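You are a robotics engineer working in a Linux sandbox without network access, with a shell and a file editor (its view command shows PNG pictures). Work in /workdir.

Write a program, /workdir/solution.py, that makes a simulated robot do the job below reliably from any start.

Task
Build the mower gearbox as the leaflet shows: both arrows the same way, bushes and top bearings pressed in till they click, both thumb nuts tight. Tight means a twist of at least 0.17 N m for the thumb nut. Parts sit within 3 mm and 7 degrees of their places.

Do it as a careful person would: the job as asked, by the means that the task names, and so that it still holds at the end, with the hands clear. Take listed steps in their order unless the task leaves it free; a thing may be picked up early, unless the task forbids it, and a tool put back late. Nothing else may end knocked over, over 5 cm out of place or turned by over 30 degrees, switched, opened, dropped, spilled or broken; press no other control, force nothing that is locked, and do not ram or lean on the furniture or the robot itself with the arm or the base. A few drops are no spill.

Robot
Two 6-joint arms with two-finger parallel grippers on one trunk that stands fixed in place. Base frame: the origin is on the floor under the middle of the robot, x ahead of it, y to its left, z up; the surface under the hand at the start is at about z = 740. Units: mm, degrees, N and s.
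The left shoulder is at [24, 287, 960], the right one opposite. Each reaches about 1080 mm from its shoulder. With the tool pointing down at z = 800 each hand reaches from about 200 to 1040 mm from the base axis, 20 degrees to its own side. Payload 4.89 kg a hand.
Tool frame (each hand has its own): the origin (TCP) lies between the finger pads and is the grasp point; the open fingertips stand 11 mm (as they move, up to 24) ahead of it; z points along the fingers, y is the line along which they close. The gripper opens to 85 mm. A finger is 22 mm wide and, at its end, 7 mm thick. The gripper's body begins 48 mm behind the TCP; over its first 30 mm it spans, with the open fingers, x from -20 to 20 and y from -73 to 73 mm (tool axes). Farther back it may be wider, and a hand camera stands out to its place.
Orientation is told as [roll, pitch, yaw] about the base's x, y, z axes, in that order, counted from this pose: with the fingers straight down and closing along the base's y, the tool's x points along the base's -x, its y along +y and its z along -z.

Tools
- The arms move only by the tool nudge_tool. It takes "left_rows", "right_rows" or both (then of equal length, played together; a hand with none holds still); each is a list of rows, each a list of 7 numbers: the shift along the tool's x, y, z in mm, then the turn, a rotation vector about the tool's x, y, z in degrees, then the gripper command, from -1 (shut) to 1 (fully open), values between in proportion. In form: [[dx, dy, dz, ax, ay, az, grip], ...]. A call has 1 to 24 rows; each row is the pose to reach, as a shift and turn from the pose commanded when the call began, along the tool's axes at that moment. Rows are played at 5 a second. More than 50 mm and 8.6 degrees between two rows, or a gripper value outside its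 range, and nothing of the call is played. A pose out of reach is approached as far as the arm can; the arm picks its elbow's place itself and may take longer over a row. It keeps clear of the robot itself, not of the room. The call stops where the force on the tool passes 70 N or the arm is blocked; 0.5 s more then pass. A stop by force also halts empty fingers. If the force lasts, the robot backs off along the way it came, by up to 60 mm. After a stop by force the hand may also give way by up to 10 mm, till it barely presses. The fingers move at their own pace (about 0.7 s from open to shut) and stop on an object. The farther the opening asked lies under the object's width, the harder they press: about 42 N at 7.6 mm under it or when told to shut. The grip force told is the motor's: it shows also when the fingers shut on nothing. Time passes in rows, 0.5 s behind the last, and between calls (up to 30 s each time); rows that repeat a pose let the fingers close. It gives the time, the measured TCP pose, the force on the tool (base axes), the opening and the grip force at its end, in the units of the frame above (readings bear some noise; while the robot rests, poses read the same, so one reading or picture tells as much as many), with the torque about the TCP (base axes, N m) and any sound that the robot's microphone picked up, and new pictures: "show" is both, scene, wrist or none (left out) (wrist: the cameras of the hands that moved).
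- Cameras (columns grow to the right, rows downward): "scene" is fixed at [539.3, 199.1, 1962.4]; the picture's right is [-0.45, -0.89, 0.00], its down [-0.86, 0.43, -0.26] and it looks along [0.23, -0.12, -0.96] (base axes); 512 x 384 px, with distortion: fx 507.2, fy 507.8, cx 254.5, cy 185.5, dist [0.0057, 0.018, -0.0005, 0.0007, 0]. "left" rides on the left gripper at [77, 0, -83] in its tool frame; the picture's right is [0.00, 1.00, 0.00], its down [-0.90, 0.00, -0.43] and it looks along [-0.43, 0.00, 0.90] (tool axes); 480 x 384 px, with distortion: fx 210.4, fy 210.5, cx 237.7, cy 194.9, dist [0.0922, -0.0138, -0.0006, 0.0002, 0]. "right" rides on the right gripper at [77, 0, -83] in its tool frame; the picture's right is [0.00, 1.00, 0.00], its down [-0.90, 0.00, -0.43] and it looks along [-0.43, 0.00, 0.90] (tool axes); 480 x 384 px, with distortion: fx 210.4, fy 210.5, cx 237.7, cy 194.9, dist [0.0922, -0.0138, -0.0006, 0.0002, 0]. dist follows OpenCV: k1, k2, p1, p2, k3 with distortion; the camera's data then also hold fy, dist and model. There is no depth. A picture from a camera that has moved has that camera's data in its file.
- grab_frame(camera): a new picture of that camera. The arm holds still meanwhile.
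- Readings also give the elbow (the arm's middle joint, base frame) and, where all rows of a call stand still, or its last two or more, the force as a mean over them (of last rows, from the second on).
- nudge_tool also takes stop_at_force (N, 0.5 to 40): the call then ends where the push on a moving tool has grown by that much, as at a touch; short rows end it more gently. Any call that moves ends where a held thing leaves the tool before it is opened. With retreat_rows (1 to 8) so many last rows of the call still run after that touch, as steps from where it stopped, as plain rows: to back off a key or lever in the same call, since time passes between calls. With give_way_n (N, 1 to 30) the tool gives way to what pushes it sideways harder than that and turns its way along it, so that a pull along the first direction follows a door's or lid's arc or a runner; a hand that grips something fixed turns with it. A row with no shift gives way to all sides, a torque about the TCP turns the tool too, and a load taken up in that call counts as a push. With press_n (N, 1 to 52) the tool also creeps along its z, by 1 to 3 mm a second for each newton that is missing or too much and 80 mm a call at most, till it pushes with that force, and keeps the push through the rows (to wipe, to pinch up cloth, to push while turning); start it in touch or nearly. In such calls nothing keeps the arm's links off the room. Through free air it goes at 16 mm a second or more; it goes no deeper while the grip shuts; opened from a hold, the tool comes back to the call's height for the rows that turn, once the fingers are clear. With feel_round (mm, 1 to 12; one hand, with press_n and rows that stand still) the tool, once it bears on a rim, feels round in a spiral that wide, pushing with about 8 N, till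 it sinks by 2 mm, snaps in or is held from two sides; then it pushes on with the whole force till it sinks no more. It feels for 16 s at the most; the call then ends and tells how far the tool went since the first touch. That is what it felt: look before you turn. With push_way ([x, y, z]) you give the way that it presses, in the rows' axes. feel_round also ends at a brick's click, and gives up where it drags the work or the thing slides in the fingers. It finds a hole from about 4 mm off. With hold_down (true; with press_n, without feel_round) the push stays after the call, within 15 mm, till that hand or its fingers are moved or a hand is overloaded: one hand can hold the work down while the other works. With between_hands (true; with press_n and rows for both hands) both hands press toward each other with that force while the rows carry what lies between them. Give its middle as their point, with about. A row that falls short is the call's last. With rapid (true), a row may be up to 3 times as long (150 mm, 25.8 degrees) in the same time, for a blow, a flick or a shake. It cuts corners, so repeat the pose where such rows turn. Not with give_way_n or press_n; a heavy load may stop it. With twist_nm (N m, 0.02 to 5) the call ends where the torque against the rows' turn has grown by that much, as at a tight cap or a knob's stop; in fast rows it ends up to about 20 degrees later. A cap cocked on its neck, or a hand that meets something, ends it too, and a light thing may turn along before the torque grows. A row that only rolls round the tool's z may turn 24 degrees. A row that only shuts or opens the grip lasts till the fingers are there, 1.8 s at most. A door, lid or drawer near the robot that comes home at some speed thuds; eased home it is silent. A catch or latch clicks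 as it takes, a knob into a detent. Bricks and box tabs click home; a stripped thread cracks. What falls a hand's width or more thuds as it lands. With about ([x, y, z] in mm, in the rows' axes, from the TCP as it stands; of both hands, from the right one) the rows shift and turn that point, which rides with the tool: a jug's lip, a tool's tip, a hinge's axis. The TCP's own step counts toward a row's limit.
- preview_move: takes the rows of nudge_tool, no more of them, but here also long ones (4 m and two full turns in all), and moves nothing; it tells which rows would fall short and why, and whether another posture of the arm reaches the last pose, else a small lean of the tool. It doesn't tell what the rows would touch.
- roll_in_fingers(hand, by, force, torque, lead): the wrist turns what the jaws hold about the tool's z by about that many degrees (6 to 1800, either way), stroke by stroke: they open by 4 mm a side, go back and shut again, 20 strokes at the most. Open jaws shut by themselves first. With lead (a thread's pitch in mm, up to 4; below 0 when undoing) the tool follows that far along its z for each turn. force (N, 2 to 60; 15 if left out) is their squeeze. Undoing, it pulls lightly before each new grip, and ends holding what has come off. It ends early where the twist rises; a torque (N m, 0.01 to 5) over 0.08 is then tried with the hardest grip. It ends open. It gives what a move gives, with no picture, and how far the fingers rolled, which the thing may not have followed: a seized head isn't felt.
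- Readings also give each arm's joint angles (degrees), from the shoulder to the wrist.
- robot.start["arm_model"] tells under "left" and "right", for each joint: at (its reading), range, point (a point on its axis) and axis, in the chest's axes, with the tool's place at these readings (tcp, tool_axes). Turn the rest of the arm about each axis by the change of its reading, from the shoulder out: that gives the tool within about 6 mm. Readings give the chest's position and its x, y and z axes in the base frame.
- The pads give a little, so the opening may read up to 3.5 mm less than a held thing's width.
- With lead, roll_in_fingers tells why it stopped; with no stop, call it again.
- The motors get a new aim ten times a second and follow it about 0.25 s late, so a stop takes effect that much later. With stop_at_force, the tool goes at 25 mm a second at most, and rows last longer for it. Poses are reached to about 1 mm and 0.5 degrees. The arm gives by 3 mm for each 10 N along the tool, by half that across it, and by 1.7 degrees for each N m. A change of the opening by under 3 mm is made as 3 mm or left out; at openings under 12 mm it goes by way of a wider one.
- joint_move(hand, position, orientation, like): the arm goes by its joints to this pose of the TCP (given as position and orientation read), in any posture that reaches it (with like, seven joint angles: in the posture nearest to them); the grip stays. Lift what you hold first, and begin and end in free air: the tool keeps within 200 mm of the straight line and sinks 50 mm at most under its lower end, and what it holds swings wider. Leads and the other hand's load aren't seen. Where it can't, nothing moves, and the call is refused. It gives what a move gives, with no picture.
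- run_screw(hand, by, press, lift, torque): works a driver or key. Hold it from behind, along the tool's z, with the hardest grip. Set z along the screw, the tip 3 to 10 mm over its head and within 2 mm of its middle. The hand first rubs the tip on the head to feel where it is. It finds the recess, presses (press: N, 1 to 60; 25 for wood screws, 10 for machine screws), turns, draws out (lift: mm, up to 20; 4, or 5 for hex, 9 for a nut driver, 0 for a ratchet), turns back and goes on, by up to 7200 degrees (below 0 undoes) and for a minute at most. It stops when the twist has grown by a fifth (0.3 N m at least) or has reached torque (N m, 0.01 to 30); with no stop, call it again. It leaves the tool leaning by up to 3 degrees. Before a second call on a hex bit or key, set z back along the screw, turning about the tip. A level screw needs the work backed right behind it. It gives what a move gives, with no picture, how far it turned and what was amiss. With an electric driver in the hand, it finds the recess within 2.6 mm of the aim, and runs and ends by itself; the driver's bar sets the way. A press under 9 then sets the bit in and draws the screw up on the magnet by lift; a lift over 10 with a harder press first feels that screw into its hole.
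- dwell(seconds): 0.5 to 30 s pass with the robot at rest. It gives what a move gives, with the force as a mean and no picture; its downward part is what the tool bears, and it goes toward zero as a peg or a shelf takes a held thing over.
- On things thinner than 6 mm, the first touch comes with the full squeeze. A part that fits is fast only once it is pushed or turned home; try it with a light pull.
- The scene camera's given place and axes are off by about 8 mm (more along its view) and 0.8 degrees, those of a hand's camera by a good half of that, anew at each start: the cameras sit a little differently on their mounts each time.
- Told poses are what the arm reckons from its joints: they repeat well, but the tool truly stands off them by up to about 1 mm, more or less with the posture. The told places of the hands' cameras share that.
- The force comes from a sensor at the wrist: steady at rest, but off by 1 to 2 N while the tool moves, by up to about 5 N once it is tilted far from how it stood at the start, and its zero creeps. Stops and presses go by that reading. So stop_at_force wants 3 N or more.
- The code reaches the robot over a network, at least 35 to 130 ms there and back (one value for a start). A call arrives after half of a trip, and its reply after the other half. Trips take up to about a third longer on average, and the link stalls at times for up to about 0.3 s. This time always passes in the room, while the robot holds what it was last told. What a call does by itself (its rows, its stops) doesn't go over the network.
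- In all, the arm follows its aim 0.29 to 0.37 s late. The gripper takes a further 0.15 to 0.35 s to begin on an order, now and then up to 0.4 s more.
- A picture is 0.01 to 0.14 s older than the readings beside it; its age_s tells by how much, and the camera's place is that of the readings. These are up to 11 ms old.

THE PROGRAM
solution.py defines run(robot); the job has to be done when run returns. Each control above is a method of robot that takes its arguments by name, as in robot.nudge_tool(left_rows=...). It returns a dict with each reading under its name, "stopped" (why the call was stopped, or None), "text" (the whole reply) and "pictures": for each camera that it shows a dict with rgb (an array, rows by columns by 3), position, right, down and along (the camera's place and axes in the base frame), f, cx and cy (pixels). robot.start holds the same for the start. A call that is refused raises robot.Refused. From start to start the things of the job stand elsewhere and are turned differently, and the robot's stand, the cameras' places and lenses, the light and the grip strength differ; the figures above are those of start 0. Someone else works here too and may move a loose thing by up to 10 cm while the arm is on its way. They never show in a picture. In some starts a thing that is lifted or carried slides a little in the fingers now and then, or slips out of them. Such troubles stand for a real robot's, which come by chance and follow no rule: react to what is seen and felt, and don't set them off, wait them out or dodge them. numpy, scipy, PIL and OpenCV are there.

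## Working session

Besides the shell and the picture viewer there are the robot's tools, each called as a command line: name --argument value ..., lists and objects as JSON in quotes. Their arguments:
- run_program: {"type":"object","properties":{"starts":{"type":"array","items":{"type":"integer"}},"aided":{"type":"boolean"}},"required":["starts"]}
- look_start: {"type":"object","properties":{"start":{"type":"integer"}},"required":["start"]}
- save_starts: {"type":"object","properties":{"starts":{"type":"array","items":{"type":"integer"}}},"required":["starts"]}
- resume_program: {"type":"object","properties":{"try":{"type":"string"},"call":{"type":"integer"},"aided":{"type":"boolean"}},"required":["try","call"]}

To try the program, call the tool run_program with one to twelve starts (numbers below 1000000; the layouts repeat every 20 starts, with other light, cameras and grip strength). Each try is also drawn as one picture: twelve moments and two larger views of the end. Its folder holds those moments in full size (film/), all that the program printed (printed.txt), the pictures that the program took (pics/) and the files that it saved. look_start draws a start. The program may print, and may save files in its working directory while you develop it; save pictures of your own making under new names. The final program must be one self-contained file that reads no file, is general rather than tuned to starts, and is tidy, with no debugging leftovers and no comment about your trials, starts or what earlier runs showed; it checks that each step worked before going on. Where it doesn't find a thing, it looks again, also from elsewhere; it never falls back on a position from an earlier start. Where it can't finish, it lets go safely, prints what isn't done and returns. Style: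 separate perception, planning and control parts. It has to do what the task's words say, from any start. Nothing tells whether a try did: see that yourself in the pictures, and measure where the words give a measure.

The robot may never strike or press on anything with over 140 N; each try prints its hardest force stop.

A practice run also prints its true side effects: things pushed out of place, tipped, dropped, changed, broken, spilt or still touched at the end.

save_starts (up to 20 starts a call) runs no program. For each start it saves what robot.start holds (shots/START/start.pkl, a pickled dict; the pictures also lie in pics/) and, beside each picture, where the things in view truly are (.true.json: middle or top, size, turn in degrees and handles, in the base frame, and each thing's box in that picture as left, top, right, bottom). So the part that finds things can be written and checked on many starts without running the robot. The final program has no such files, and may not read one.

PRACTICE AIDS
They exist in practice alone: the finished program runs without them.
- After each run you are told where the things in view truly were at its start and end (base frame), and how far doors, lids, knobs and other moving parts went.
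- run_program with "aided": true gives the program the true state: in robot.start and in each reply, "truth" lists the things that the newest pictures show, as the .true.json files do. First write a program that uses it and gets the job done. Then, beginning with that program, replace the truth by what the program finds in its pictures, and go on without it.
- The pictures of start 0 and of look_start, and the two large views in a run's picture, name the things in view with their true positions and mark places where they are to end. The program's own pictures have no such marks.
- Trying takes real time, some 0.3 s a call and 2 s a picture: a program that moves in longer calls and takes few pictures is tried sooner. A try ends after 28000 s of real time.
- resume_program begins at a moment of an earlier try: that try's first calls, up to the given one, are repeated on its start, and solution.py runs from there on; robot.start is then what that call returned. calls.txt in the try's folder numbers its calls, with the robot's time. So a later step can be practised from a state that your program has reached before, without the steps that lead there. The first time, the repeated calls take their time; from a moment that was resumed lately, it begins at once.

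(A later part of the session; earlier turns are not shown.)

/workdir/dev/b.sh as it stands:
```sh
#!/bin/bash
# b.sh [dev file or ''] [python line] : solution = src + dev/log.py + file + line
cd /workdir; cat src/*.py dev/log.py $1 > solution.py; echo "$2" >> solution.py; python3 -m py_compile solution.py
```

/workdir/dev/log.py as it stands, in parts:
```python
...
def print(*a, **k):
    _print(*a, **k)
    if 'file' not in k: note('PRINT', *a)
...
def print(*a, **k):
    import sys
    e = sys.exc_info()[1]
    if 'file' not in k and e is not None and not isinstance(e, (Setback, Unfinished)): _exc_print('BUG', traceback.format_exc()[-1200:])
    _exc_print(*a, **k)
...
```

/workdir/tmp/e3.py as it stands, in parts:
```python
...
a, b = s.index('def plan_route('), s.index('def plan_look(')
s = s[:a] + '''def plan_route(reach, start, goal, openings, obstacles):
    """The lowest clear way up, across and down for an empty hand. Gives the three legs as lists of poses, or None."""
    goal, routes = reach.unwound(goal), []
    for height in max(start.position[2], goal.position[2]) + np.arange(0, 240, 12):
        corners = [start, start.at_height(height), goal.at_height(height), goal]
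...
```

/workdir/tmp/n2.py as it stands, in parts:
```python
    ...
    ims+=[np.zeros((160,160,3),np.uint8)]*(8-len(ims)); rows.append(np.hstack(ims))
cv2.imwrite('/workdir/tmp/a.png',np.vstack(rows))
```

run_program --starts '[100,101,102,103,104,105,106,107,108,109]' --aided false

```text
start 100: the program ran to its end; ended at 1448 s after 594 calls; force stops 0; side effects: none; picture: runs/032_start100/film.png
truly, at the start (base frame, mm): gearbox base middle [877.0, -93.0, 783.0], turned 3.0 degrees; long shaft middle [873.0, 214.0, 793.0], turned -61.0 degrees; short shaft middle [893.0, 179.0, 783.0], turned -61.0 degrees; short shaft middle [912.0, 144.0, 783.0], turned -61.0 degrees; gear spacer middle [620.0, 157.0, 746.0], turned -111.0 degrees; large gear middle [759.0, 596.0, 752.0], turned -103.0 degrees; double gear middle [717.0, 454.0, 756.0], turned 126.0 degrees; small gear middle [634.0, 340.0, 750.0], turned 124.0 degrees; gearbox cover middle [918.0, -306.0, 768.0], turned 166.0 degrees; hollow dowel middle [719.0, 308.0, 751.0], turned -96.0 degrees; hollow dowel middle [979.0, 263.0, 751.0], turned -133.0 degrees; belt pulley middle [744.0, -326.0, 751.0], turned -168.0 degrees; bronze bush middle [916.0, 6.0, 749.0], turned -116.0 degrees; bronze bush middle [645.0, 90.0, 749.0], turned 92.0 degrees; bronze bush middle [741.0, 119.0, 749.0], turned 80.0 degrees; top bearing middle [736.0, -237.0, 748.0], turned 147.0 degrees
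truly, at the end (base frame, mm): gearbox base middle [746.0, -12.0, 783.0], turned 3.0 degrees; gearbox cover middle [746.0, -11.0, 786.0], turned 3.0 degrees; belt pulley middle [698.0, -13.0, 835.0], turned 18.0 degrees; top bearing middle [783.0, -10.0, 815.0], turned 146.0 degrees; top bearing middle [740.0, -12.0, 815.0], turned 0.0 degrees; thumb nut middle [654.0, -16.0, 821.0], turned -139.0 degrees; thumb nut middle [838.0, -8.0, 821.0], turned -8.0 degrees
base: the fingers did not find the bush
The gearbox is built.

start 101: the program ran to its end; ended at 1338 s after 547 calls; force stops 0; side effects: none; picture: runs/032_start101/film.png
truly, at the start (base frame, mm): gearbox base middle [816.0, -38.0, 783.0], turned -87.0 degrees; long shaft middle [1012.0, 208.0, 793.0], turned -68.0 degrees; short shaft middle [1027.0, 171.0, 783.0], turned -68.0 degrees; short shaft middle [1042.0, 134.0, 783.0], turned -68.0 degrees; gear spacer middle [911.0, 318.0, 746.0], turned -6.0 degrees; large gear middle [688.0, 194.0, 752.0], turned -9.0 degrees; double gear middle [778.0, 267.0, 756.0], turned -11.0 degrees; small gear middle [816.0, 192.0, 750.0], turned 176.0 degrees; gearbox cover middle [812.0, -408.0, 768.0], turned 66.0 degrees; hollow dowel middle [998.0, -23.0, 751.0], turned -93.0 degrees; hollow dowel middle [706.0, -75.0, 751.0], turned 30.0 degrees; belt pulley middle [852.0, -239.0, 751.0], turned -13.0 degrees; bronze bush middle [846.0, 257.0, 749.0], turned -21.0 degrees; bronze bush middle [899.0, 49.0, 749.0], turned -100.0 degrees; bronze bush middle [698.0, 26.0, 749.0], turned 49.0 degrees; top bearing middle [703.0, -114.0, 748.0], turned 18.0 degrees
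truly, at the end (base frame, mm): gearbox base middle [776.0, -2.0, 783.0], turned -87.0 degrees; small gear middle [774.0, 47.0, 788.0], turned 159.0 degrees; gearbox cover middle [776.0, -2.0, 786.0], turned -87.0 degrees; belt pulley middle [774.0, 47.0, 835.0], turned -14.0 degrees; top bearing middle [776.0, 4.0, 815.0], turned -69.0 degrees; top bearing middle [778.0, -39.0, 815.0], turned 43.0 degrees; thumb nut middle [772.0, 90.0, 821.0], turned -30.0 degrees; thumb nut middle [781.0, -94.0, 821.0], turned -30.0 degrees
The gearbox is built.

start 102: the program ran to its end; ended at 1908 s after 819 calls; force stops 0; side effects: none; picture: runs/032_start102/film.png
truly, at the start (base frame, mm): gearbox base middle [932.0, -42.0, 783.0], turned 62.0 degrees; long shaft middle [930.0, 230.0, 793.0], turned -97.0 degrees; short shaft middle [925.0, 190.0, 783.0], turned -97.0 degrees; short shaft middle [920.0, 151.0, 783.0], turned -97.0 degrees; gear spacer middle [860.0, 245.0, 746.0], turned -55.0 degrees; large gear middle [689.0, 237.0, 752.0], turned 73.0 degrees; double gear middle [1046.0, 270.0, 756.0], turned -92.0 degrees; small gear middle [801.0, 184.0, 750.0], turned -154.0 degrees; gearbox cover middle [949.0, -367.0, 768.0], turned -67.0 degrees; hollow dowel middle [637.0, 117.0, 751.0], turned -95.0 degrees; hollow dowel middle [794.0, -22.0, 751.0], turned 149.0 degrees; belt pulley middle [738.0, -460.0, 751.0], turned 23.0 degrees; bronze bush middle [806.0, 262.0, 749.0], turned 129.0 degrees; bronze bush middle [794.0, 400.0, 749.0], turned 129.0 degrees; bronze bush middle [768.0, 326.0, 749.0], turned 63.0 degrees; top bearing middle [783.0, 74.0, 748.0], turned 149.0 degrees
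truly, at the end (base frame, mm): gearbox base middle [787.0, -57.0, 783.0], turned 60.0 degrees; short shaft middle [805.0, -25.0, 784.0], turned 48.0 degrees; double gear middle [784.0, -62.0, 782.0], turned -12.0 degrees; small gear middle [763.0, -99.0, 788.0], turned -168.0 degrees; gearbox cover middle [787.0, -57.0, 786.0], turned 61.0 degrees; hollow dowel middle [832.0, 23.0, 758.0], turned 151.0 degrees; belt pulley middle [763.0, -100.0, 835.0], turned 25.0 degrees; top bearing middle [784.0, -62.0, 815.0], turned -61.0 degrees; top bearing middle [805.0, -25.0, 815.0], turned -172.0 degrees; thumb nut middle [833.0, 23.0, 821.0], turned -53.0 degrees; thumb nut middle [742.0, -137.0, 821.0], turned -169.0 degrees
bush: the bush has slipped out of the fingers
bush: the bush has slipped out of the fingers
double gear: the double gear has slipped out of the fingers
thumb nut: the thumb nut has slipped out of the fingers
The gearbox is built.

start 103: the program ran to its end; ended at 1367 s after 588 calls; force stops 0; side effects: none; picture: runs/032_start103/film.png
truly, at the start (base frame, mm): gearbox base middle [844.0, -40.0, 783.0], turned -95.0 degrees; long shaft middle [941.0, 252.0, 793.0], turned -95.0 degrees; short shaft middle [938.0, 212.0, 783.0], turned -95.0 degrees; short shaft middle [934.0, 172.0, 783.0], turned -95.0 degrees; gear spacer middle [895.0, 331.0, 746.0], turned 146.0 degrees; large gear middle [687.0, 43.0, 752.0], turned -5.0 degrees; double gear middle [747.0, 241.0, 756.0], turned -25.0 degrees; small gear middle [843.0, 311.0, 750.0], turned 65.0 degrees; gearbox cover middle [927.0, -311.0, 768.0], turned -90.0 degrees; hollow dowel middle [750.0, 41.0, 751.0], turned -47.0 degrees; hollow dowel middle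 [873.0, 236.0, 751.0], turned 37.0 degrees; belt pulley middle [715.0, -130.0, 751.0], turned 5.0 degrees; bronze bush middle [817.0, 179.0, 749.0], turned 97.0 degrees; bronze bush middle [941.0, 19.0, 749.0], turned 13.0 degrees; bronze bush middle [668.0, -62.0, 749.0], turned 175.0 degrees; top bearing middle [725.0, -362.0, 748.0], turned -62.0 degrees
truly, at the end (base frame, mm): gearbox base middle [774.0, -22.0, 783.0], turned -95.0 degrees; small gear middle [778.0, 27.0, 788.0], turned 64.0 degrees; gearbox cover middle [773.0, -22.0, 786.0], turned -95.0 degrees; belt pulley middle [777.0, 26.0, 835.0], turned -22.0 degrees; top bearing middle [770.0, -59.0, 815.0], turned -131.0 degrees; top bearing middle [774.0, -16.0, 815.0], turned 108.0 degrees; thumb nut middle [766.0, -113.0, 821.0], turned 168.0 degrees; thumb nut middle [782.0, 70.0, 821.0], turned -178.0 degrees
The gearbox is built.

start 104: the program ran to its end; ended at 1329 s after 567 calls; force stops 0; side effects: none; picture: runs/032_start104/film.png
truly, at the start (base frame, mm): gearbox base middle [898.0, -29.0, 783.0], turned -123.0 degrees; long shaft middle [895.0, 229.0, 793.0], turned -80.0 degrees; short shaft middle [902.0, 190.0, 783.0], turned -80.0 degrees; short shaft middle [909.0, 151.0, 783.0], turned -80.0 degrees; gear spacer middle [739.0, 326.0, 746.0], turned 49.0 degrees; large gear middle [718.0, -8.0, 752.0], turned -106.0 degrees; double gear middle [773.0, 248.0, 756.0], turned -157.0 degrees; small gear middle [817.0, 341.0, 750.0], turned 176.0 degrees; gearbox cover middle [867.0, -327.0, 768.0], turned -1.0 degrees; hollow dowel middle [610.0, 67.0, 751.0], turned 111.0 degrees; hollow dowel middle [933.0, 286.0, 751.0], turned -121.0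 degrees; belt pulley middle [719.0, -416.0, 751.0], turned -100.0 degrees; bronze bush middle [991.0, 310.0, 749.0], turned 129.0 degrees; bronze bush middle [741.0, 446.0, 749.0], turned 53.0 degrees; bronze bush middle [665.0, 75.0, 749.0], turned -54.0 degrees; top bearing middle [654.0, -401.0, 748.0], turned 104.0 degrees
truly, at the end (base frame, mm): gearbox base middle [730.0, 15.0, 783.0], turned -123.0 degrees; gearbox cover middle [731.0, 15.0, 786.0], turned -124.0 degrees; belt pulley middle [758.0, 55.0, 835.0], turned 73.0 degrees; top bearing middle [711.0, -16.0, 815.0], turned 141.0 degrees; top bearing middle [734.0, 20.0, 815.0], turned -1.0 degrees; thumb nut middle [680.0, -62.0, 821.0], turned 76.0 degrees; thumb nut middle [781.0, 91.0, 821.0], turned 40.0 degrees
The gearbox is built.

start 105: the program ran to its end; ended at 1294 s after 538 calls; force stops 0; side effects: none; picture: runs/032_start105/film.png
truly, at the start (base frame, mm): gearbox base middle [814.0, -8.0, 783.0], turned 179.0 degrees; long shaft middle [920.0, 190.0, 793.0], turned -90.0 degrees; short shaft middle [920.0, 150.0, 783.0], turned -90.0 degrees; short shaft middle [920.0, 110.0, 783.0], turned -90.0 degrees; gear spacer middle [995.0, 64.0, 746.0], turned -126.0 degrees; large gear middle [973.0, 314.0, 752.0], turned -176.0 degrees; double gear middle [721.0, 319.0, 756.0], turned 128.0 degrees; small gear middle [1007.0, 164.0, 750.0], turned 40.0 degrees; gearbox cover middle [828.0, -316.0, 768.0], turned 92.0 degrees; hollow dowel middle [859.0, -106.0, 751.0], turned -15.0 degrees; hollow dowel middle [907.0, -196.0, 751.0], turned 40.0 degrees; belt pulley middle [746.0, -539.0, 751.0], turned 74.0 degrees; bronze bush middle [677.0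, -245.0, 749.0], turned 150.0 degrees; bronze bush middle [894.0, 274.0, 749.0], turned 79.0 degrees; bronze bush middle [744.0, 96.0, 749.0], turned 70.0 degrees; top bearing middle [929.0, -255.0, 748.0], turned -19.0 degrees
truly, at the end (base frame, mm): gearbox base middle [749.0, 3.0, 783.0], turned 179.0 degrees; small gear middle [797.0, 3.0, 788.0], turned 90.0 degrees; gearbox cover middle [748.0, 3.0, 786.0], turned 179.0 degrees; belt pulley middle [797.0, 2.0, 835.0], turned -102.0 degrees; top bearing middle [754.0, 3.0, 815.0], turned -180.0 degrees; top bearing middle [711.0, 4.0, 815.0], turned 107.0 degrees; thumb nut middle [657.0, 4.0, 821.0], turned 7.0 degrees; thumb nut middle [841.0, 2.0, 821.0], turned 124.0 degrees
The gearbox is built.

start 106: the program ran to its end; ended at 1399 s after 612 calls; force stops 1, the hardest at 70 N; side effects: none; picture: runs/032_start106/film.png
truly, at the start (base frame, mm): gearbox base middle [838.0, -52.0, 783.0], turned -79.0 degrees; long shaft middle [955.0, 204.0, 793.0], turned -118.0 degrees; short shaft middle [936.0, 169.0, 783.0], turned -118.0 degrees; short shaft middle [918.0, 133.0, 783.0], turned -118.0 degrees; gear spacer middle [866.0, 319.0, 746.0], turned -118.0 degrees; large gear middle [722.0, 378.0, 752.0], turned -86.0 degrees; double gear middle [888.0, 400.0, 756.0], turned -97.0 degrees; small gear middle [639.0, 282.0, 750.0], turned 118.0 degrees; gearbox cover middle [933.0, -335.0, 768.0], turned 115.0 degrees; hollow dowel middle [806.0, 219.0, 751.0], turned -22.0 degrees; hollow dowel middle [976.0, -45.0, 751.0], turned 76.0 degrees; belt pulley middle [692.0, -54.0, 751.0], turned 64.0 degrees; bronze bush middle [733.0, 223.0, 749.0], turned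 -163.0 degrees; bronze bush middle [983.0, -112.0, 749.0], turned 142.0 degrees; bronze bush middle [621.0, 86.0, 749.0], turned 105.0 degrees; top bearing middle [696.0, -168.0, 748.0], turned -24.0 degrees
truly, at the end (base frame, mm): gearbox base middle [747.0, -27.0, 783.0], turned -79.0 degrees; small gear middle [737.0, 21.0, 788.0], turned 111.0 degrees; gearbox cover middle [747.0, -27.0, 786.0], turned -79.0 degrees; belt pulley middle [738.0, 20.0, 835.0], turned 5.0 degrees; top bearing middle [755.0, -63.0, 815.0], turned 173.0 degrees; top bearing middle [746.0, -21.0, 815.0], turned -151.0 degrees; thumb nut middle [765.0, -118.0, 821.0], turned 111.0 degrees; thumb nut middle [729.0, 63.0, 821.0], turned -140.0 degrees
dowel: something stands in the way of the dowel
spacer: the spacer has slipped out of the fingers
The gearbox is built.

start 107: the program ran to its end; ended at 1277 s after 535 calls; force stops 0; side effects: none; picture: runs/032_start107/film.png
truly, at the start (base frame, mm): gearbox base middle [770.0, 81.0, 783.0], turned -38.0 degrees; long shaft middle [914.0, 445.0, 793.0], turned -85.0 degrees; short shaft middle [917.0, 405.0, 783.0], turned -85.0 degrees; short shaft middle [920.0, 365.0, 783.0], turned -85.0 degrees; gear spacer middle [649.0, 275.0, 746.0], turned -81.0 degrees; large gear middle [758.0, 475.0, 752.0], turned -99.0 degrees; double gear middle [811.0, 267.0, 756.0], turned 44.0 degrees; small gear middle [687.0, 535.0, 750.0], turned -88.0 degrees; gearbox cover middle [979.0, -221.0, 768.0], turned -10.0 degrees; hollow dowel middle [692.0, 347.0, 751.0], turned -114.0 degrees; hollow dowel middle [678.0, 237.0, 751.0], turned 67.0 degrees; belt pulley middle [746.0, -151.0, 751.0],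 turned -9.0 degrees; bronze bush middle [943.0, 284.0, 749.0], turned 56.0 degrees; bronze bush middle [895.0, 662.0, 749.0], turned -129.0 degrees; bronze bush middle [925.0, 108.0, 749.0], turned -82.0 degrees; top bearing middle [869.0, -117.0, 748.0], turned 0.0 degrees
truly, at the end (base frame, mm): gearbox base middle [752.0, 80.0, 783.0], turned -39.0 degrees; small gear middle [713.0, 111.0, 788.0], turned -88.0 degrees; gearbox cover middle [752.0, 80.0, 786.0], turned -39.0 degrees; belt pulley middle [714.0, 111.0, 835.0], turned -14.0 degrees; top bearing middle [747.0, 83.0, 815.0], turned -5.0 degrees; top bearing middle [781.0, 56.0, 815.0], turned 101.0 degrees; thumb nut middle [824.0, 23.0, 821.0], turned 149.0 degrees; thumb nut middle [680.0, 138.0, 821.0], turned 58.0 degrees; shaft rack middle [917.0, 405.0, 754.0], turned -85.0 degrees
The gearbox is built.

start 108: the program ran to its end; ended at 1381 s after 575 calls; force stops 0; side effects: none; picture: runs/032_start108/film.png
truly, at the start (base frame, mm): gearbox base middle [822.0, 45.0, 783.0], turned -87.0 degrees; long shaft middle [886.0, 313.0, 793.0], turned -111.0 degrees; short shaft middle [872.0, 275.0, 783.0], turned -111.0 degrees; short shaft middle [857.0, 238.0, 783.0], turned -111.0 degrees; gear spacer middle [982.0, 274.0, 746.0], turned 105.0 degrees; large gear middle [927.0, 438.0, 752.0], turned 180.0 degrees; double gear middle [664.0, 446.0, 756.0], turned 87.0 degrees; small gear middle [710.0, 339.0, 750.0], turned -174.0 degrees; gearbox cover middle [940.0, -306.0, 768.0], turned -68.0 degrees; hollow dowel middle [683.0, 287.0, 751.0], turned 48.0 degrees; hollow dowel middle [801.0, 210.0, 751.0], turned -11.0 degrees; belt pulley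 middle [647.0, -140.0, 751.0], turned -31.0 degrees; bronze bush middle [715.0, 171.0, 749.0], turned 176.0 degrees; bronze bush middle [966.0, -8.0, 749.0], turned -173.0 degrees; bronze bush middle [651.0, 226.0, 749.0], turned -121.0 degrees; top bearing middle [728.0, 4.0, 748.0], turned -150.0 degrees
truly, at the end (base frame, mm): gearbox base middle [772.0, 20.0, 783.0], turned -87.0 degrees; gearbox cover middle [771.0, 19.0, 786.0], turned -87.0 degrees; belt pulley middle [769.0, 68.0, 835.0], turned 153.0 degrees; top bearing middle [773.0, -18.0, 815.0], turned 120.0 degrees; top bearing middle [771.0, 25.0, 815.0], turned 96.0 degrees; thumb nut middle [767.0, 111.0, 821.0], turned 20.0 degrees; thumb nut middle [777.0, -72.0, 821.0], turned -105.0 degrees
bush: something stands in the way of the bush
The gearbox is built.

start 109: the program ran to its end; ended at 1321 s after 530 calls; force stops 0; side effects: none; picture: runs/032_start109/film.png
truly, at the start (base frame, mm): gearbox base middle [819.0, -157.0, 783.0], turned -176.0 degrees; long shaft middle [824.0, 90.0, 793.0], turned -71.0 degrees; short shaft middle [837.0, 53.0, 783.0], turned -71.0 degrees; short shaft middle [850.0, 15.0, 783.0], turned -71.0 degrees; gear spacer middle [740.0, 33.0, 746.0], turned -143.0 degrees; large gear middle [936.0, 138.0, 752.0], turned -86.0 degrees; double gear middle [636.0, 257.0, 756.0], turned -78.0 degrees; small gear middle [726.0, 150.0, 750.0], turned -110.0 degrees; gearbox cover middle [967.0, -412.0, 768.0], turned -78.0 degrees; hollow dowel middle [729.0, -247.0, 751.0], turned 97.0 degrees; hollow dowel middle [891.0, -42.0, 751.0], turned 167.0 degrees; belt pulley middle [689.0, -333.0, 751.0], turned -68.0 degrees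; bronze bush middle [703.0, -42.0, 749.0], turned -90.0 degrees; bronze bush middle [835.0, 169.0, 749.0], turned 41.0 degrees; bronze bush middle [711.0, 348.0, 749.0], turned -84.0 degrees; top bearing middle [982.0, -65.0, 748.0], turned -145.0 degrees
truly, at the end (base frame, mm): gearbox base middle [819.0, -157.0, 783.0], turned -176.0 degrees; large gear middle [782.0, -160.0, 778.0], turned 4.0 degrees; gearbox cover middle [818.0, -158.0, 786.0], turned -176.0 degrees; belt pulley middle [867.0, -155.0, 835.0], turned 90.0 degrees; top bearing middle [781.0, -161.0, 815.0], turned 175.0 degrees; top bearing middle [824.0, -158.0, 815.0], turned -2.0 degrees; thumb nut middle [727.0, -163.0, 821.0], turned -104.0 degrees; thumb nut middle [911.0, -151.0, 821.0], turned -152.0 degrees
The gearbox is built.
```

```bash
cd /workdir; md5sum solution.py; ls runs/032_start106 runs/032_start106/film; ls runs/032_start106/pics | wc -l; cat runs/032_start106/printed.txt; grep -vn "nudge_tool$\|grab_frame$" runs/032_start106/calls.txt | head -20
```

```text
0faeef47b72f8d9ccfa97dc6086fe8f7  solution.py
runs/032_start106:
calls.txt
film
film.png
pics
printed.txt
solution.py

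runs/032_start106/film:
00_0s.png
01_40s.png
02_80s.png
03_120s.png
04_201s.png
05_287s.png
06_445s.png
07_616s.png
08_804s.png
09_1024s.png
10_1234s.png
11_1399s.png
238
dowel: something stands in the way of the dowel
spacer: the spacer has slipped out of the fingers
The gearbox is built.
462:462 908.0 s roll_in_fingers
463:463 970.8 s roll_in_fingers
464:464 995.5 s roll_in_fingers
490:490 1103.1 s roll_in_fingers
491:491 1166.9 s roll_in_fingers
492:492 1191.8 s roll_in_fingers
```

View /workdir/runs/032_start106/film.png

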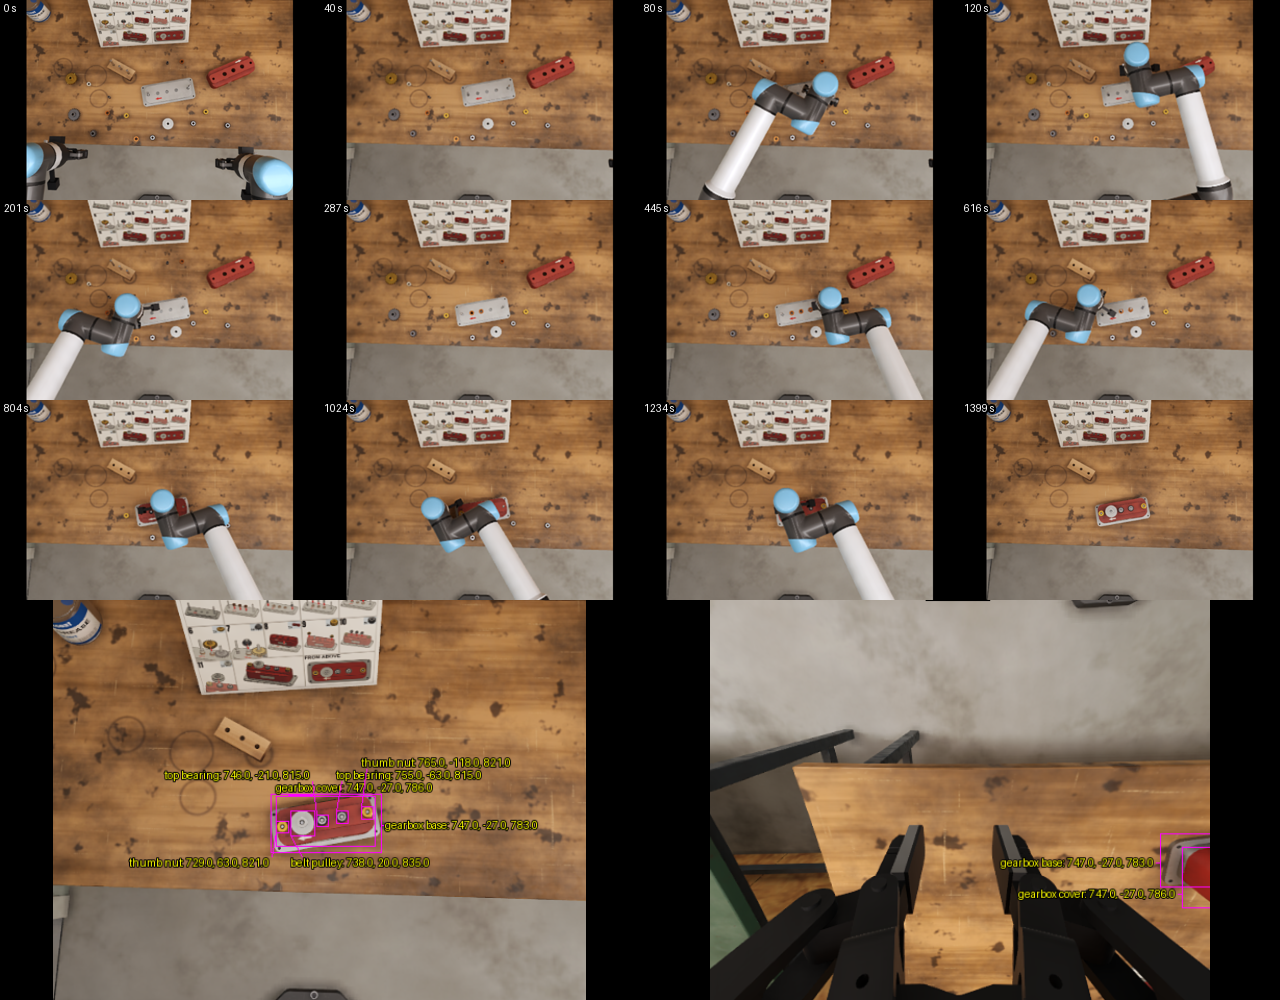

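```bash
cd /workdir; cp solution.py tmp/final_032.py; dev/b.sh ''; python3 - <<'EOF'
import cv2, numpy as np, glob
ims=[]
for s in range(100,110):
    im=cv2.imread(sorted(glob.glob(f'/workdir/runs/032_start{s}/film/*.png'))[-1])
    ims.append(im)
print(ims[0].shape)
h,w=ims[0].shape[:2]
ims=[cv2.putText(cv2.resize(i[int(h*.05):int(h*.85),int(w*.1):int(w*.9)],(440,330)),str(100+k),(5,20),0,0.7,(0,255,255),2) for k,i in enumerate(ims)]
ims+=[ims[0]*0]*2
cv2.imwrite('/workdir/tmp/a.png',np.vstack([np.hstack(ims[i:i+4]) for i in (0,4,8)]))
EOF
```

```text
(400, 640, 3)
```

View /workdir/tmp/a.png

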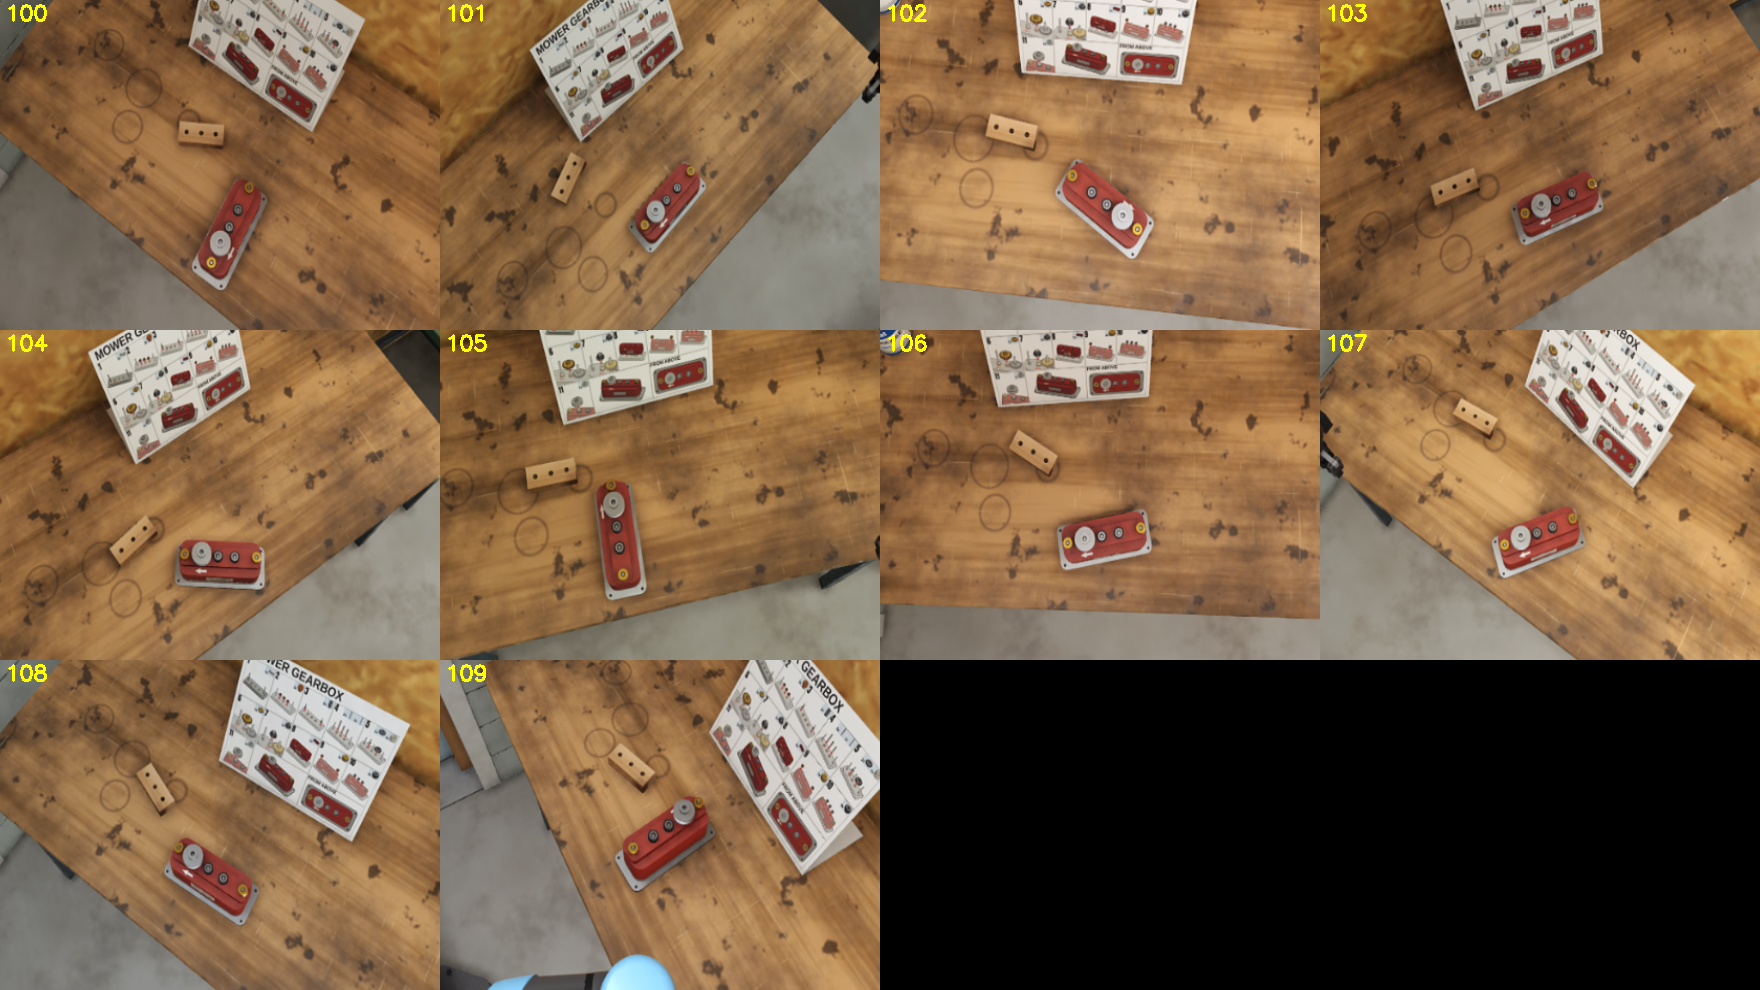

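run_program --starts '[106]' --aided true

```text
start 106: the program ran to its end; ended at 1348 s after 578 calls; force stops 0; side effects: none; picture: runs/033_start106/film.png
truly, at the start (base frame, mm): gearbox base middle [838.0, -52.0, 783.0], turned -79.0 degrees; long shaft middle [955.0, 204.0, 793.0], turned -118.0 degrees; short shaft middle [936.0, 169.0, 783.0], turned -118.0 degrees; short shaft middle [918.0, 133.0, 783.0], turned -118.0 degrees; gear spacer middle [866.0, 319.0, 746.0], turned -118.0 degrees; large gear middle [722.0, 378.0, 752.0], turned -86.0 degrees; double gear middle [888.0, 400.0, 756.0], turned -97.0 degrees; small gear middle [639.0, 282.0, 750.0], turned 118.0 degrees; gearbox cover middle [933.0, -335.0, 768.0], turned 115.0 degrees; hollow dowel middle [806.0, 219.0, 751.0], turned -22.0 degrees; hollow dowel middle [976.0, -45.0, 751.0], turned 76.0 degrees; belt pulley middle [692.0, -54.0, 751.0], turned 64.0 degrees; bronze bush middle [733.0, 223.0, 749.0], turned -163.0 degrees; bronze bush middle [983.0, -112.0, 749.0], turned 142.0 degrees; bronze bush middle [621.0, 86.0, 749.0], turned 105.0 degrees; top bearing middle [696.0, -168.0, 748.0], turned -24.0 degrees
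truly, at the end (base frame, mm): gearbox base middle [748.0, -26.0, 783.0], turned -79.0 degrees; small gear middle [739.0, 22.0, 788.0], turned 114.0 degrees; gearbox cover middle [749.0, -27.0, 786.0], turned -78.0 degrees; belt pulley middle [739.0, 21.0, 835.0], turned 5.0 degrees; top bearing middle [757.0, -63.0, 815.0], turned 172.0 degrees; top bearing middle [748.0, -21.0, 815.0], turned -135.0 degrees; thumb nut middle [767.0, -116.0, 821.0], turned 113.0 degrees; thumb nut middle [730.0, 64.0, 821.0], turned -139.0 degrees
dowel: something stands in the way of the dowel
The gearbox is built.
clock 1347.7 cpu 44
```

```bash
cd /workdir; cp tmp/final_032.py solution.py; grep -n "STEP" runs/033_start106/notes.txt | head -16; sed -n 255,350p runs/032_start106/calls.txt | awk '{printf "%s:%s:%s  ", $1,$2,substr($4,1,1)} END {print ""}'; ls runs/032_start106/pics | grep png | sed -n 70,105p | tr '\n' ' '
```

```text
1:[0 0] STEP stock-taking cpu 0
6:[91 126] STEP base cpu 23
15:[114 191] STEP bush cpu 26
24:[139 234] STEP bush cpu 27
33:[166 278] STEP bush cpu 28
42:[194 330] STEP dowel cpu 29
50:[217 372] STEP dowel cpu 29
64:[256 450] STEP long shaft cpu 31
70:[275 489] STEP short shaft cpu 31
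76:[292 518] STEP short shaft cpu 32
82:[309 549] STEP spacer cpu 32
88:[327 584] STEP large gear cpu 33
95:[347 621] STEP double gear cpu 33
105:[371 664] STEP small gear cpu 34
111:[389 698] STEP cover cpu 35
118:[410 749] STEP thumb nut cpu 35
255:457.2:g  256:458.3:n  257:460.4:n  258:460.5:g  259:464.4:n  260:464.5:g  261:466.6:n  262:469.1:n  263:470.7:n  264:472.8:n  265:478.3:n  266:479.4:n  267:483.2:n  268:484.1:n  269:485.8:n  270:487.0:n  271:488.8:n  272:490.3:n  273:490.3:g  274:491.4:n  275:493.6:n  276:493.6:g  277:496.2:n  278:496.2:g  279:498.3:n  280:500.8:n  281:502.5:n  282:504.5:n  283:508.8:n  284:512.7:n  285:513.6:n  286:515.1:n  287:516.4:n  288:518.0:n  289:519.5:n  290:519.5:g  291:520.6:n  292:522.8:n  293:522.8:g  294:525.4:n  295:525.4:g  296:527.5:n  297:530.0:n  298:531.7:n  299:533.7:n  300:538.8:n  301:542.7:n  302:543.5:n  303:544.6:n  304:545.9:n  305:547.6:n  306:550.9:n  307:550.9:g  308:552.0:n  309:554.3:n  310:554.3:g  311:558.3:n  312:558.3:g  313:560.5:n  314:562.4:n  315:564.5:n  316:566.5:n  317:571.2:n  318:572.6:n  319:574.3:n  320:575.4:n  321:576.7:n  322:578.4:n  323:578.4:g  324:583.6:n  325:583.6:g  326:586.3:n  327:586.4:g  328:589.3:n  329:589.3:g  330:597.6:n  331:597.6:g  332:601.4:n  333:601.4:g  334:604.1:n  335:604.1:g  336:605.8:n  337:607.4:n  338:607.5:g  339:609.7:n  340:611.8:n  341:613.5:n  342:615.5:n  343:617.8:n  344:621.0:n  345:621.9:n  346:623.0:n  347:624.0:n  348:626.1:n  349:628.0:n  350:628.1:g  
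298_left.png 312_left.png 315_left.png 318_left.png 330_left.png 334_left.png 336_left.png 349_left.png 352_left.png 354_left.png 365_left.png 368_left.png 370_left.png 372_left.png 374_left.png 376_left.png 378_left.png 381_left.png 394_left.png 397_left.png 399_left.png 413_left.png 416_left.png 418_left.png 432_left.png 435_left.png 437_left.png 455_left.png 458_left.png 460_left.png 475_right.png 477_right.png 495_right.png 498_right.png 500_right.png 528_right.png 
```

```bash
cd /workdir; cat > solution.py <<'EOF'
def run(robot):
    print({k: v for k, v in robot.start.items() if k in ('clock', 'stopped', 'left_position', 'left_wrist_force', 'left_grip_width', 'left_orientation')})
EOF
python3 - <<'EOF'
import cv2, numpy as np
ims=[cv2.putText(cv2.imread(f'/workdir/runs/032_start106/pics/{n}_left.png'),str(n),(5,20),0,0.7,(0,255,255),2) for n in (354,365,368,370,372,374,376,378,381)]
cv2.imwrite('/workdir/tmp/a.png',np.vstack([np.hstack(ims[i:i+3]) for i in (0,3,6)]))
EOF
```

```text
(no output)
```

View /workdir/tmp/a.png

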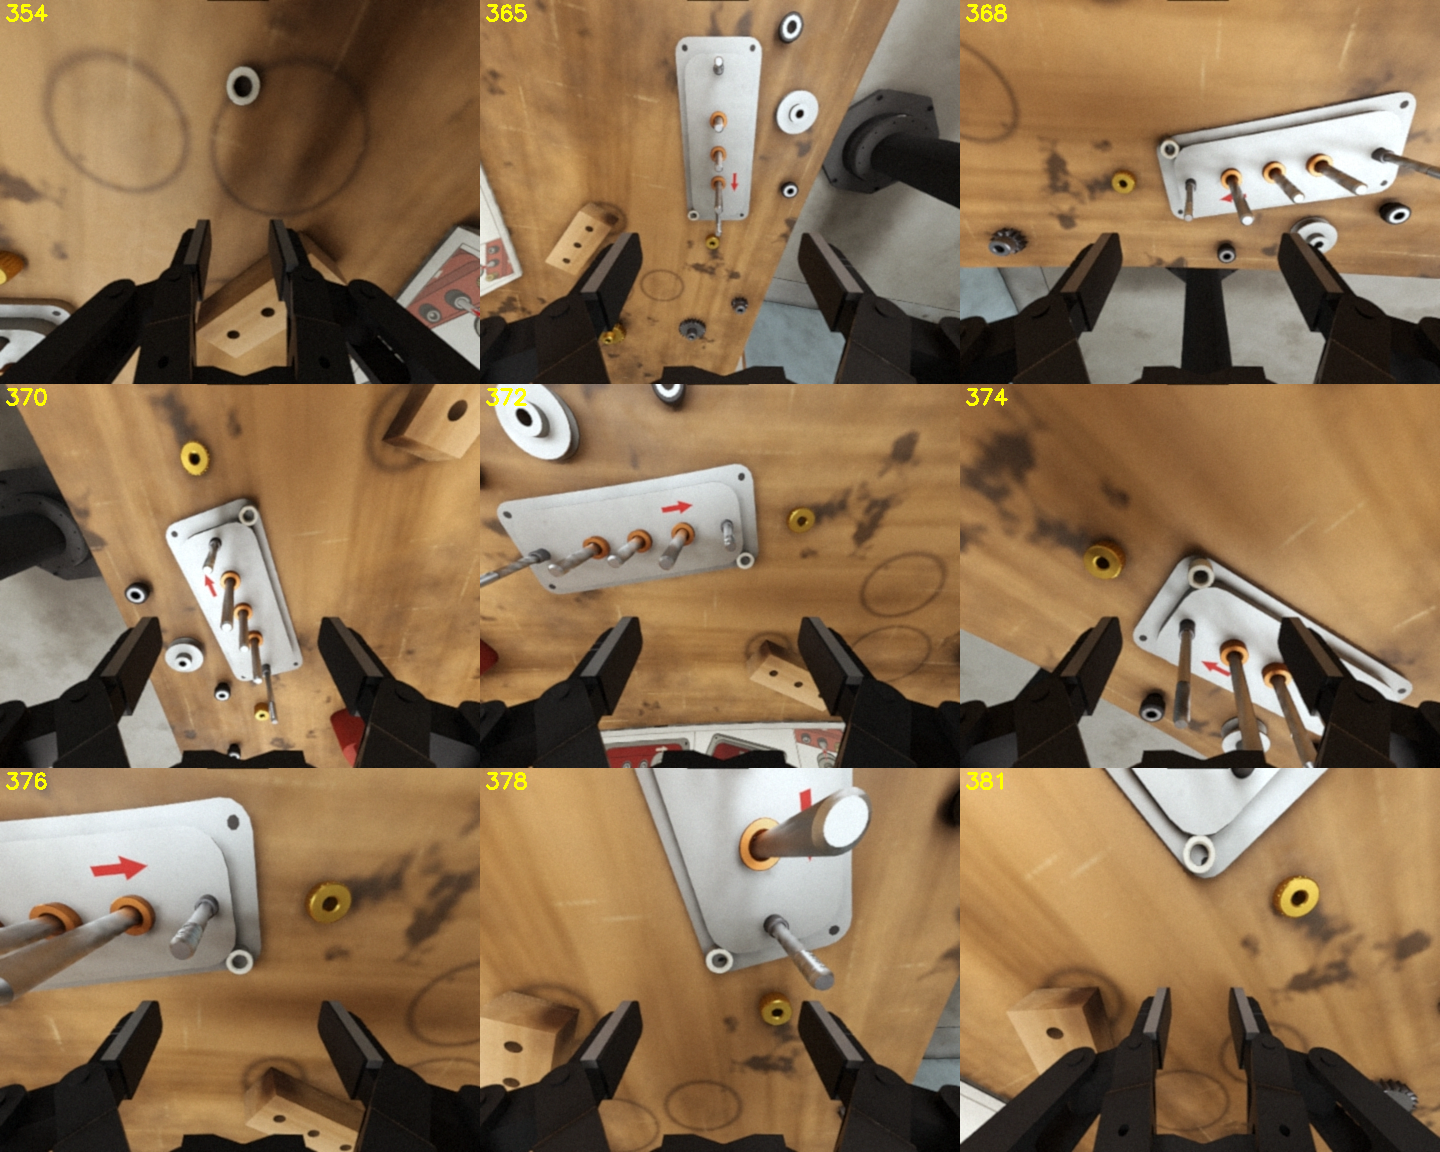

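resume_program --try "032_start106" --call 349

```text
start 106: the program ran to its end; ended at 628 s after 0 calls; force stops 1, the hardest at 70 N; side effects: none; picture: runs/034_start106/film.png
truly, at the start (base frame, mm): gearbox base middle [838.0, -52.0, 783.0], turned -79.0 degrees; long shaft middle [955.0, 204.0, 793.0], turned -118.0 degrees; short shaft middle [936.0, 169.0, 783.0], turned -118.0 degrees; short shaft middle [918.0, 133.0, 783.0], turned -118.0 degrees; gear spacer middle [866.0, 319.0, 746.0], turned -118.0 degrees; large gear middle [722.0, 378.0, 752.0], turned -86.0 degrees; double gear middle [888.0, 400.0, 756.0], turned -97.0 degrees; small gear middle [639.0, 282.0, 750.0], turned 118.0 degrees; gearbox cover middle [933.0, -335.0, 768.0], turned 115.0 degrees; hollow dowel middle [806.0, 219.0, 751.0], turned -22.0 degrees; hollow dowel middle [976.0, -45.0, 751.0], turned 76.0 degrees; belt pulley middle [692.0, -54.0, 751.0], turned 64.0 degrees; bronze bush middle [733.0, 223.0, 749.0], turned -163.0 degrees; bronze bush middle [983.0, -112.0, 749.0], turned 142.0 degrees; bronze bush middle [621.0, 86.0, 749.0], turned 105.0 degrees; top bearing middle [696.0, -168.0, 748.0], turned -24.0 degrees
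truly, at the end (base frame, mm): gearbox base middle [747.0, -28.0, 783.0], turned -79.0 degrees; long shaft middle [737.0, 20.0, 794.0], turned 50.0 degrees; short shaft middle [754.0, -64.0, 784.0], turned -68.0 degrees; short shaft middle [746.0, -22.0, 784.0], turned -81.0 degrees; gear spacer middle [802.0, 115.0, 746.0], turned 38.0 degrees; large gear middle [722.0, 378.0, 752.0], turned -86.0 degrees; double gear middle [888.0, 400.0, 756.0], turned -97.0 degrees; small gear middle [639.0, 282.0, 750.0], turned 118.0 degrees; gearbox cover middle [933.0, -335.0, 768.0], turned 115.0 degrees; hollow dowel middle [729.0, 62.0, 758.0], turned 86.0 degrees; hollow dowel middle [765.0, -118.0, 758.0], turned -30.0 degrees; belt pulley middle [657.0, -91.0, 751.0], turned 71.0 degrees; bronze bush middle [746.0, -22.0, 757.0], turned -158.0 degrees; bronze bush middle [754.0, -64.0, 757.0], turned 2.0 degrees; bronze bush middle [737.0, 20.0, 757.0], turned 103.0 degrees; top bearing middle [696.0, -168.0, 748.0], turned -24.0 degrees
{'stopped': None, 'clock': 628.0, 'left_position': [744.2, -24.0, 966.0], 'left_orientation': [0.1, 0.2, 101.3], 'left_wrist_force': [0.7, 0.5, -1.3], 'left_grip_width': 84.7}
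```

resume_program --try "032_start106" --call 341

```text
start 106: the program ran to its end; ended at 613 s after 0 calls; force stops 1, the hardest at 70 N; side effects: gb case is still touched; gb spacer is still touched; picture: runs/035_start106/film.png
truly, at the start (base frame, mm): gearbox base middle [838.0, -52.0, 783.0], turned -79.0 degrees; long shaft middle [955.0, 204.0, 793.0], turned -118.0 degrees; short shaft middle [936.0, 169.0, 783.0], turned -118.0 degrees; short shaft middle [918.0, 133.0, 783.0], turned -118.0 degrees; gear spacer middle [866.0, 319.0, 746.0], turned -118.0 degrees; large gear middle [722.0, 378.0, 752.0], turned -86.0 degrees; double gear middle [888.0, 400.0, 756.0], turned -97.0 degrees; small gear middle [639.0, 282.0, 750.0], turned 118.0 degrees; gearbox cover middle [933.0, -335.0, 768.0], turned 115.0 degrees; hollow dowel middle [806.0, 219.0, 751.0], turned -22.0 degrees; hollow dowel middle [976.0, -45.0, 751.0], turned 76.0 degrees; belt pulley middle [692.0, -54.0, 751.0], turned 64.0 degrees; bronze bush middle [733.0, 223.0, 749.0], turned -163.0 degrees; bronze bush middle [983.0, -112.0, 749.0], turned 142.0 degrees; bronze bush middle [621.0, 86.0, 749.0], turned 105.0 degrees; top bearing middle [696.0, -168.0, 748.0], turned -24.0 degrees
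truly, at the end (base frame, mm): gearbox base middle [747.0, -28.0, 783.0], turned -79.0 degrees; long shaft middle [737.0, 20.0, 794.0], turned 50.0 degrees; short shaft middle [754.0, -64.0, 784.0], turned -68.0 degrees; short shaft middle [746.0, -22.0, 784.0], turned -81.0 degrees; gear spacer middle [764.0, 85.0, 753.0], turned 31.0 degrees; large gear middle [722.0, 378.0, 752.0], turned -86.0 degrees; double gear middle [888.0, 400.0, 756.0], turned -97.0 degrees; small gear middle [639.0, 282.0, 750.0], turned 118.0 degrees; gearbox cover middle [933.0, -335.0, 768.0], turned 115.0 degrees; hollow dowel middle [729.0, 62.0, 758.0], turned 86.0 degrees; hollow dowel middle [765.0, -117.0, 758.0], turned -30.0 degrees; belt pulley middle [657.0, -91.0, 751.0], turned 71.0 degrees; bronze bush middle [746.0, -22.0, 757.0], turned -158.0 degrees; bronze bush middle [754.0, -64.0, 757.0], turned 2.0 degrees; bronze bush middle [737.0, 20.0, 757.0], turned 103.0 degrees; top bearing middle [696.0, -168.0, 748.0], turned -24.0 degrees
{'stopped': None, 'clock': 613.5, 'left_position': [763.2, 84.9, 774.7], 'left_orientation': [0.1, -0.2, 59.4], 'left_wrist_force': [-0.6, 3.3, 0.0], 'left_grip_width': 17.7}
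```

resume_program --try "032_start106" --call 340

```text
start 106: the program ran to its end; ended at 612 s after 0 calls; force stops 1, the hardest at 70 N; side effects: none; picture: runs/036_start106/film.png
truly, at the start (base frame, mm): gearbox base middle [838.0, -52.0, 783.0], turned -79.0 degrees; long shaft middle [955.0, 204.0, 793.0], turned -118.0 degrees; short shaft middle [936.0, 169.0, 783.0], turned -118.0 degrees; short shaft middle [918.0, 133.0, 783.0], turned -118.0 degrees; gear spacer middle [866.0, 319.0, 746.0], turned -118.0 degrees; large gear middle [722.0, 378.0, 752.0], turned -86.0 degrees; double gear middle [888.0, 400.0, 756.0], turned -97.0 degrees; small gear middle [639.0, 282.0, 750.0], turned 118.0 degrees; gearbox cover middle [933.0, -335.0, 768.0], turned 115.0 degrees; hollow dowel middle [806.0, 219.0, 751.0], turned -22.0 degrees; hollow dowel middle [976.0, -45.0, 751.0], turned 76.0 degrees; belt pulley middle [692.0, -54.0, 751.0], turned 64.0 degrees; bronze bush middle [733.0, 223.0, 749.0], turned -163.0 degrees; bronze bush middle [983.0, -112.0, 749.0], turned 142.0 degrees; bronze bush middle [621.0, 86.0, 749.0], turned 105.0 degrees; top bearing middle [696.0, -168.0, 748.0], turned -24.0 degrees
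truly, at the end (base frame, mm): gearbox base middle [747.0, -28.0, 783.0], turned -79.0 degrees; long shaft middle [737.0, 20.0, 794.0], turned 50.0 degrees; short shaft middle [754.0, -64.0, 784.0], turned -68.0 degrees; short shaft middle [746.0, -22.0, 784.0], turned -81.0 degrees; gear spacer middle [765.0, 84.0, 753.0], turned 31.0 degrees; large gear middle [722.0, 378.0, 752.0], turned -86.0 degrees; double gear middle [888.0, 400.0, 756.0], turned -97.0 degrees; small gear middle [639.0, 282.0, 750.0], turned 118.0 degrees; gearbox cover middle [933.0, -335.0, 768.0], turned 115.0 degrees; hollow dowel middle [729.0, 62.0, 758.0], turned 86.0 degrees; hollow dowel middle [765.0, -117.0, 758.0], turned -30.0 degrees; belt pulley middle [657.0, -91.0, 751.0], turned 71.0 degrees; bronze bush middle [746.0, -22.0, 757.0], turned -158.0 degrees; bronze bush middle [754.0, -64.0, 757.0], turned 2.0 degrees; bronze bush middle [737.0, 20.0, 757.0], turned 103.0 degrees; top bearing middle [696.0, -168.0, 748.0], turned -24.0 degrees
{'stopped': None, 'clock': 611.8, 'left_position': [763.4, 83.5, 774.7], 'left_orientation': [0.0, -0.1, 59.5], 'left_wrist_force': [0.5, -0.7, -0.1], 'left_grip_width': 34.3}
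```

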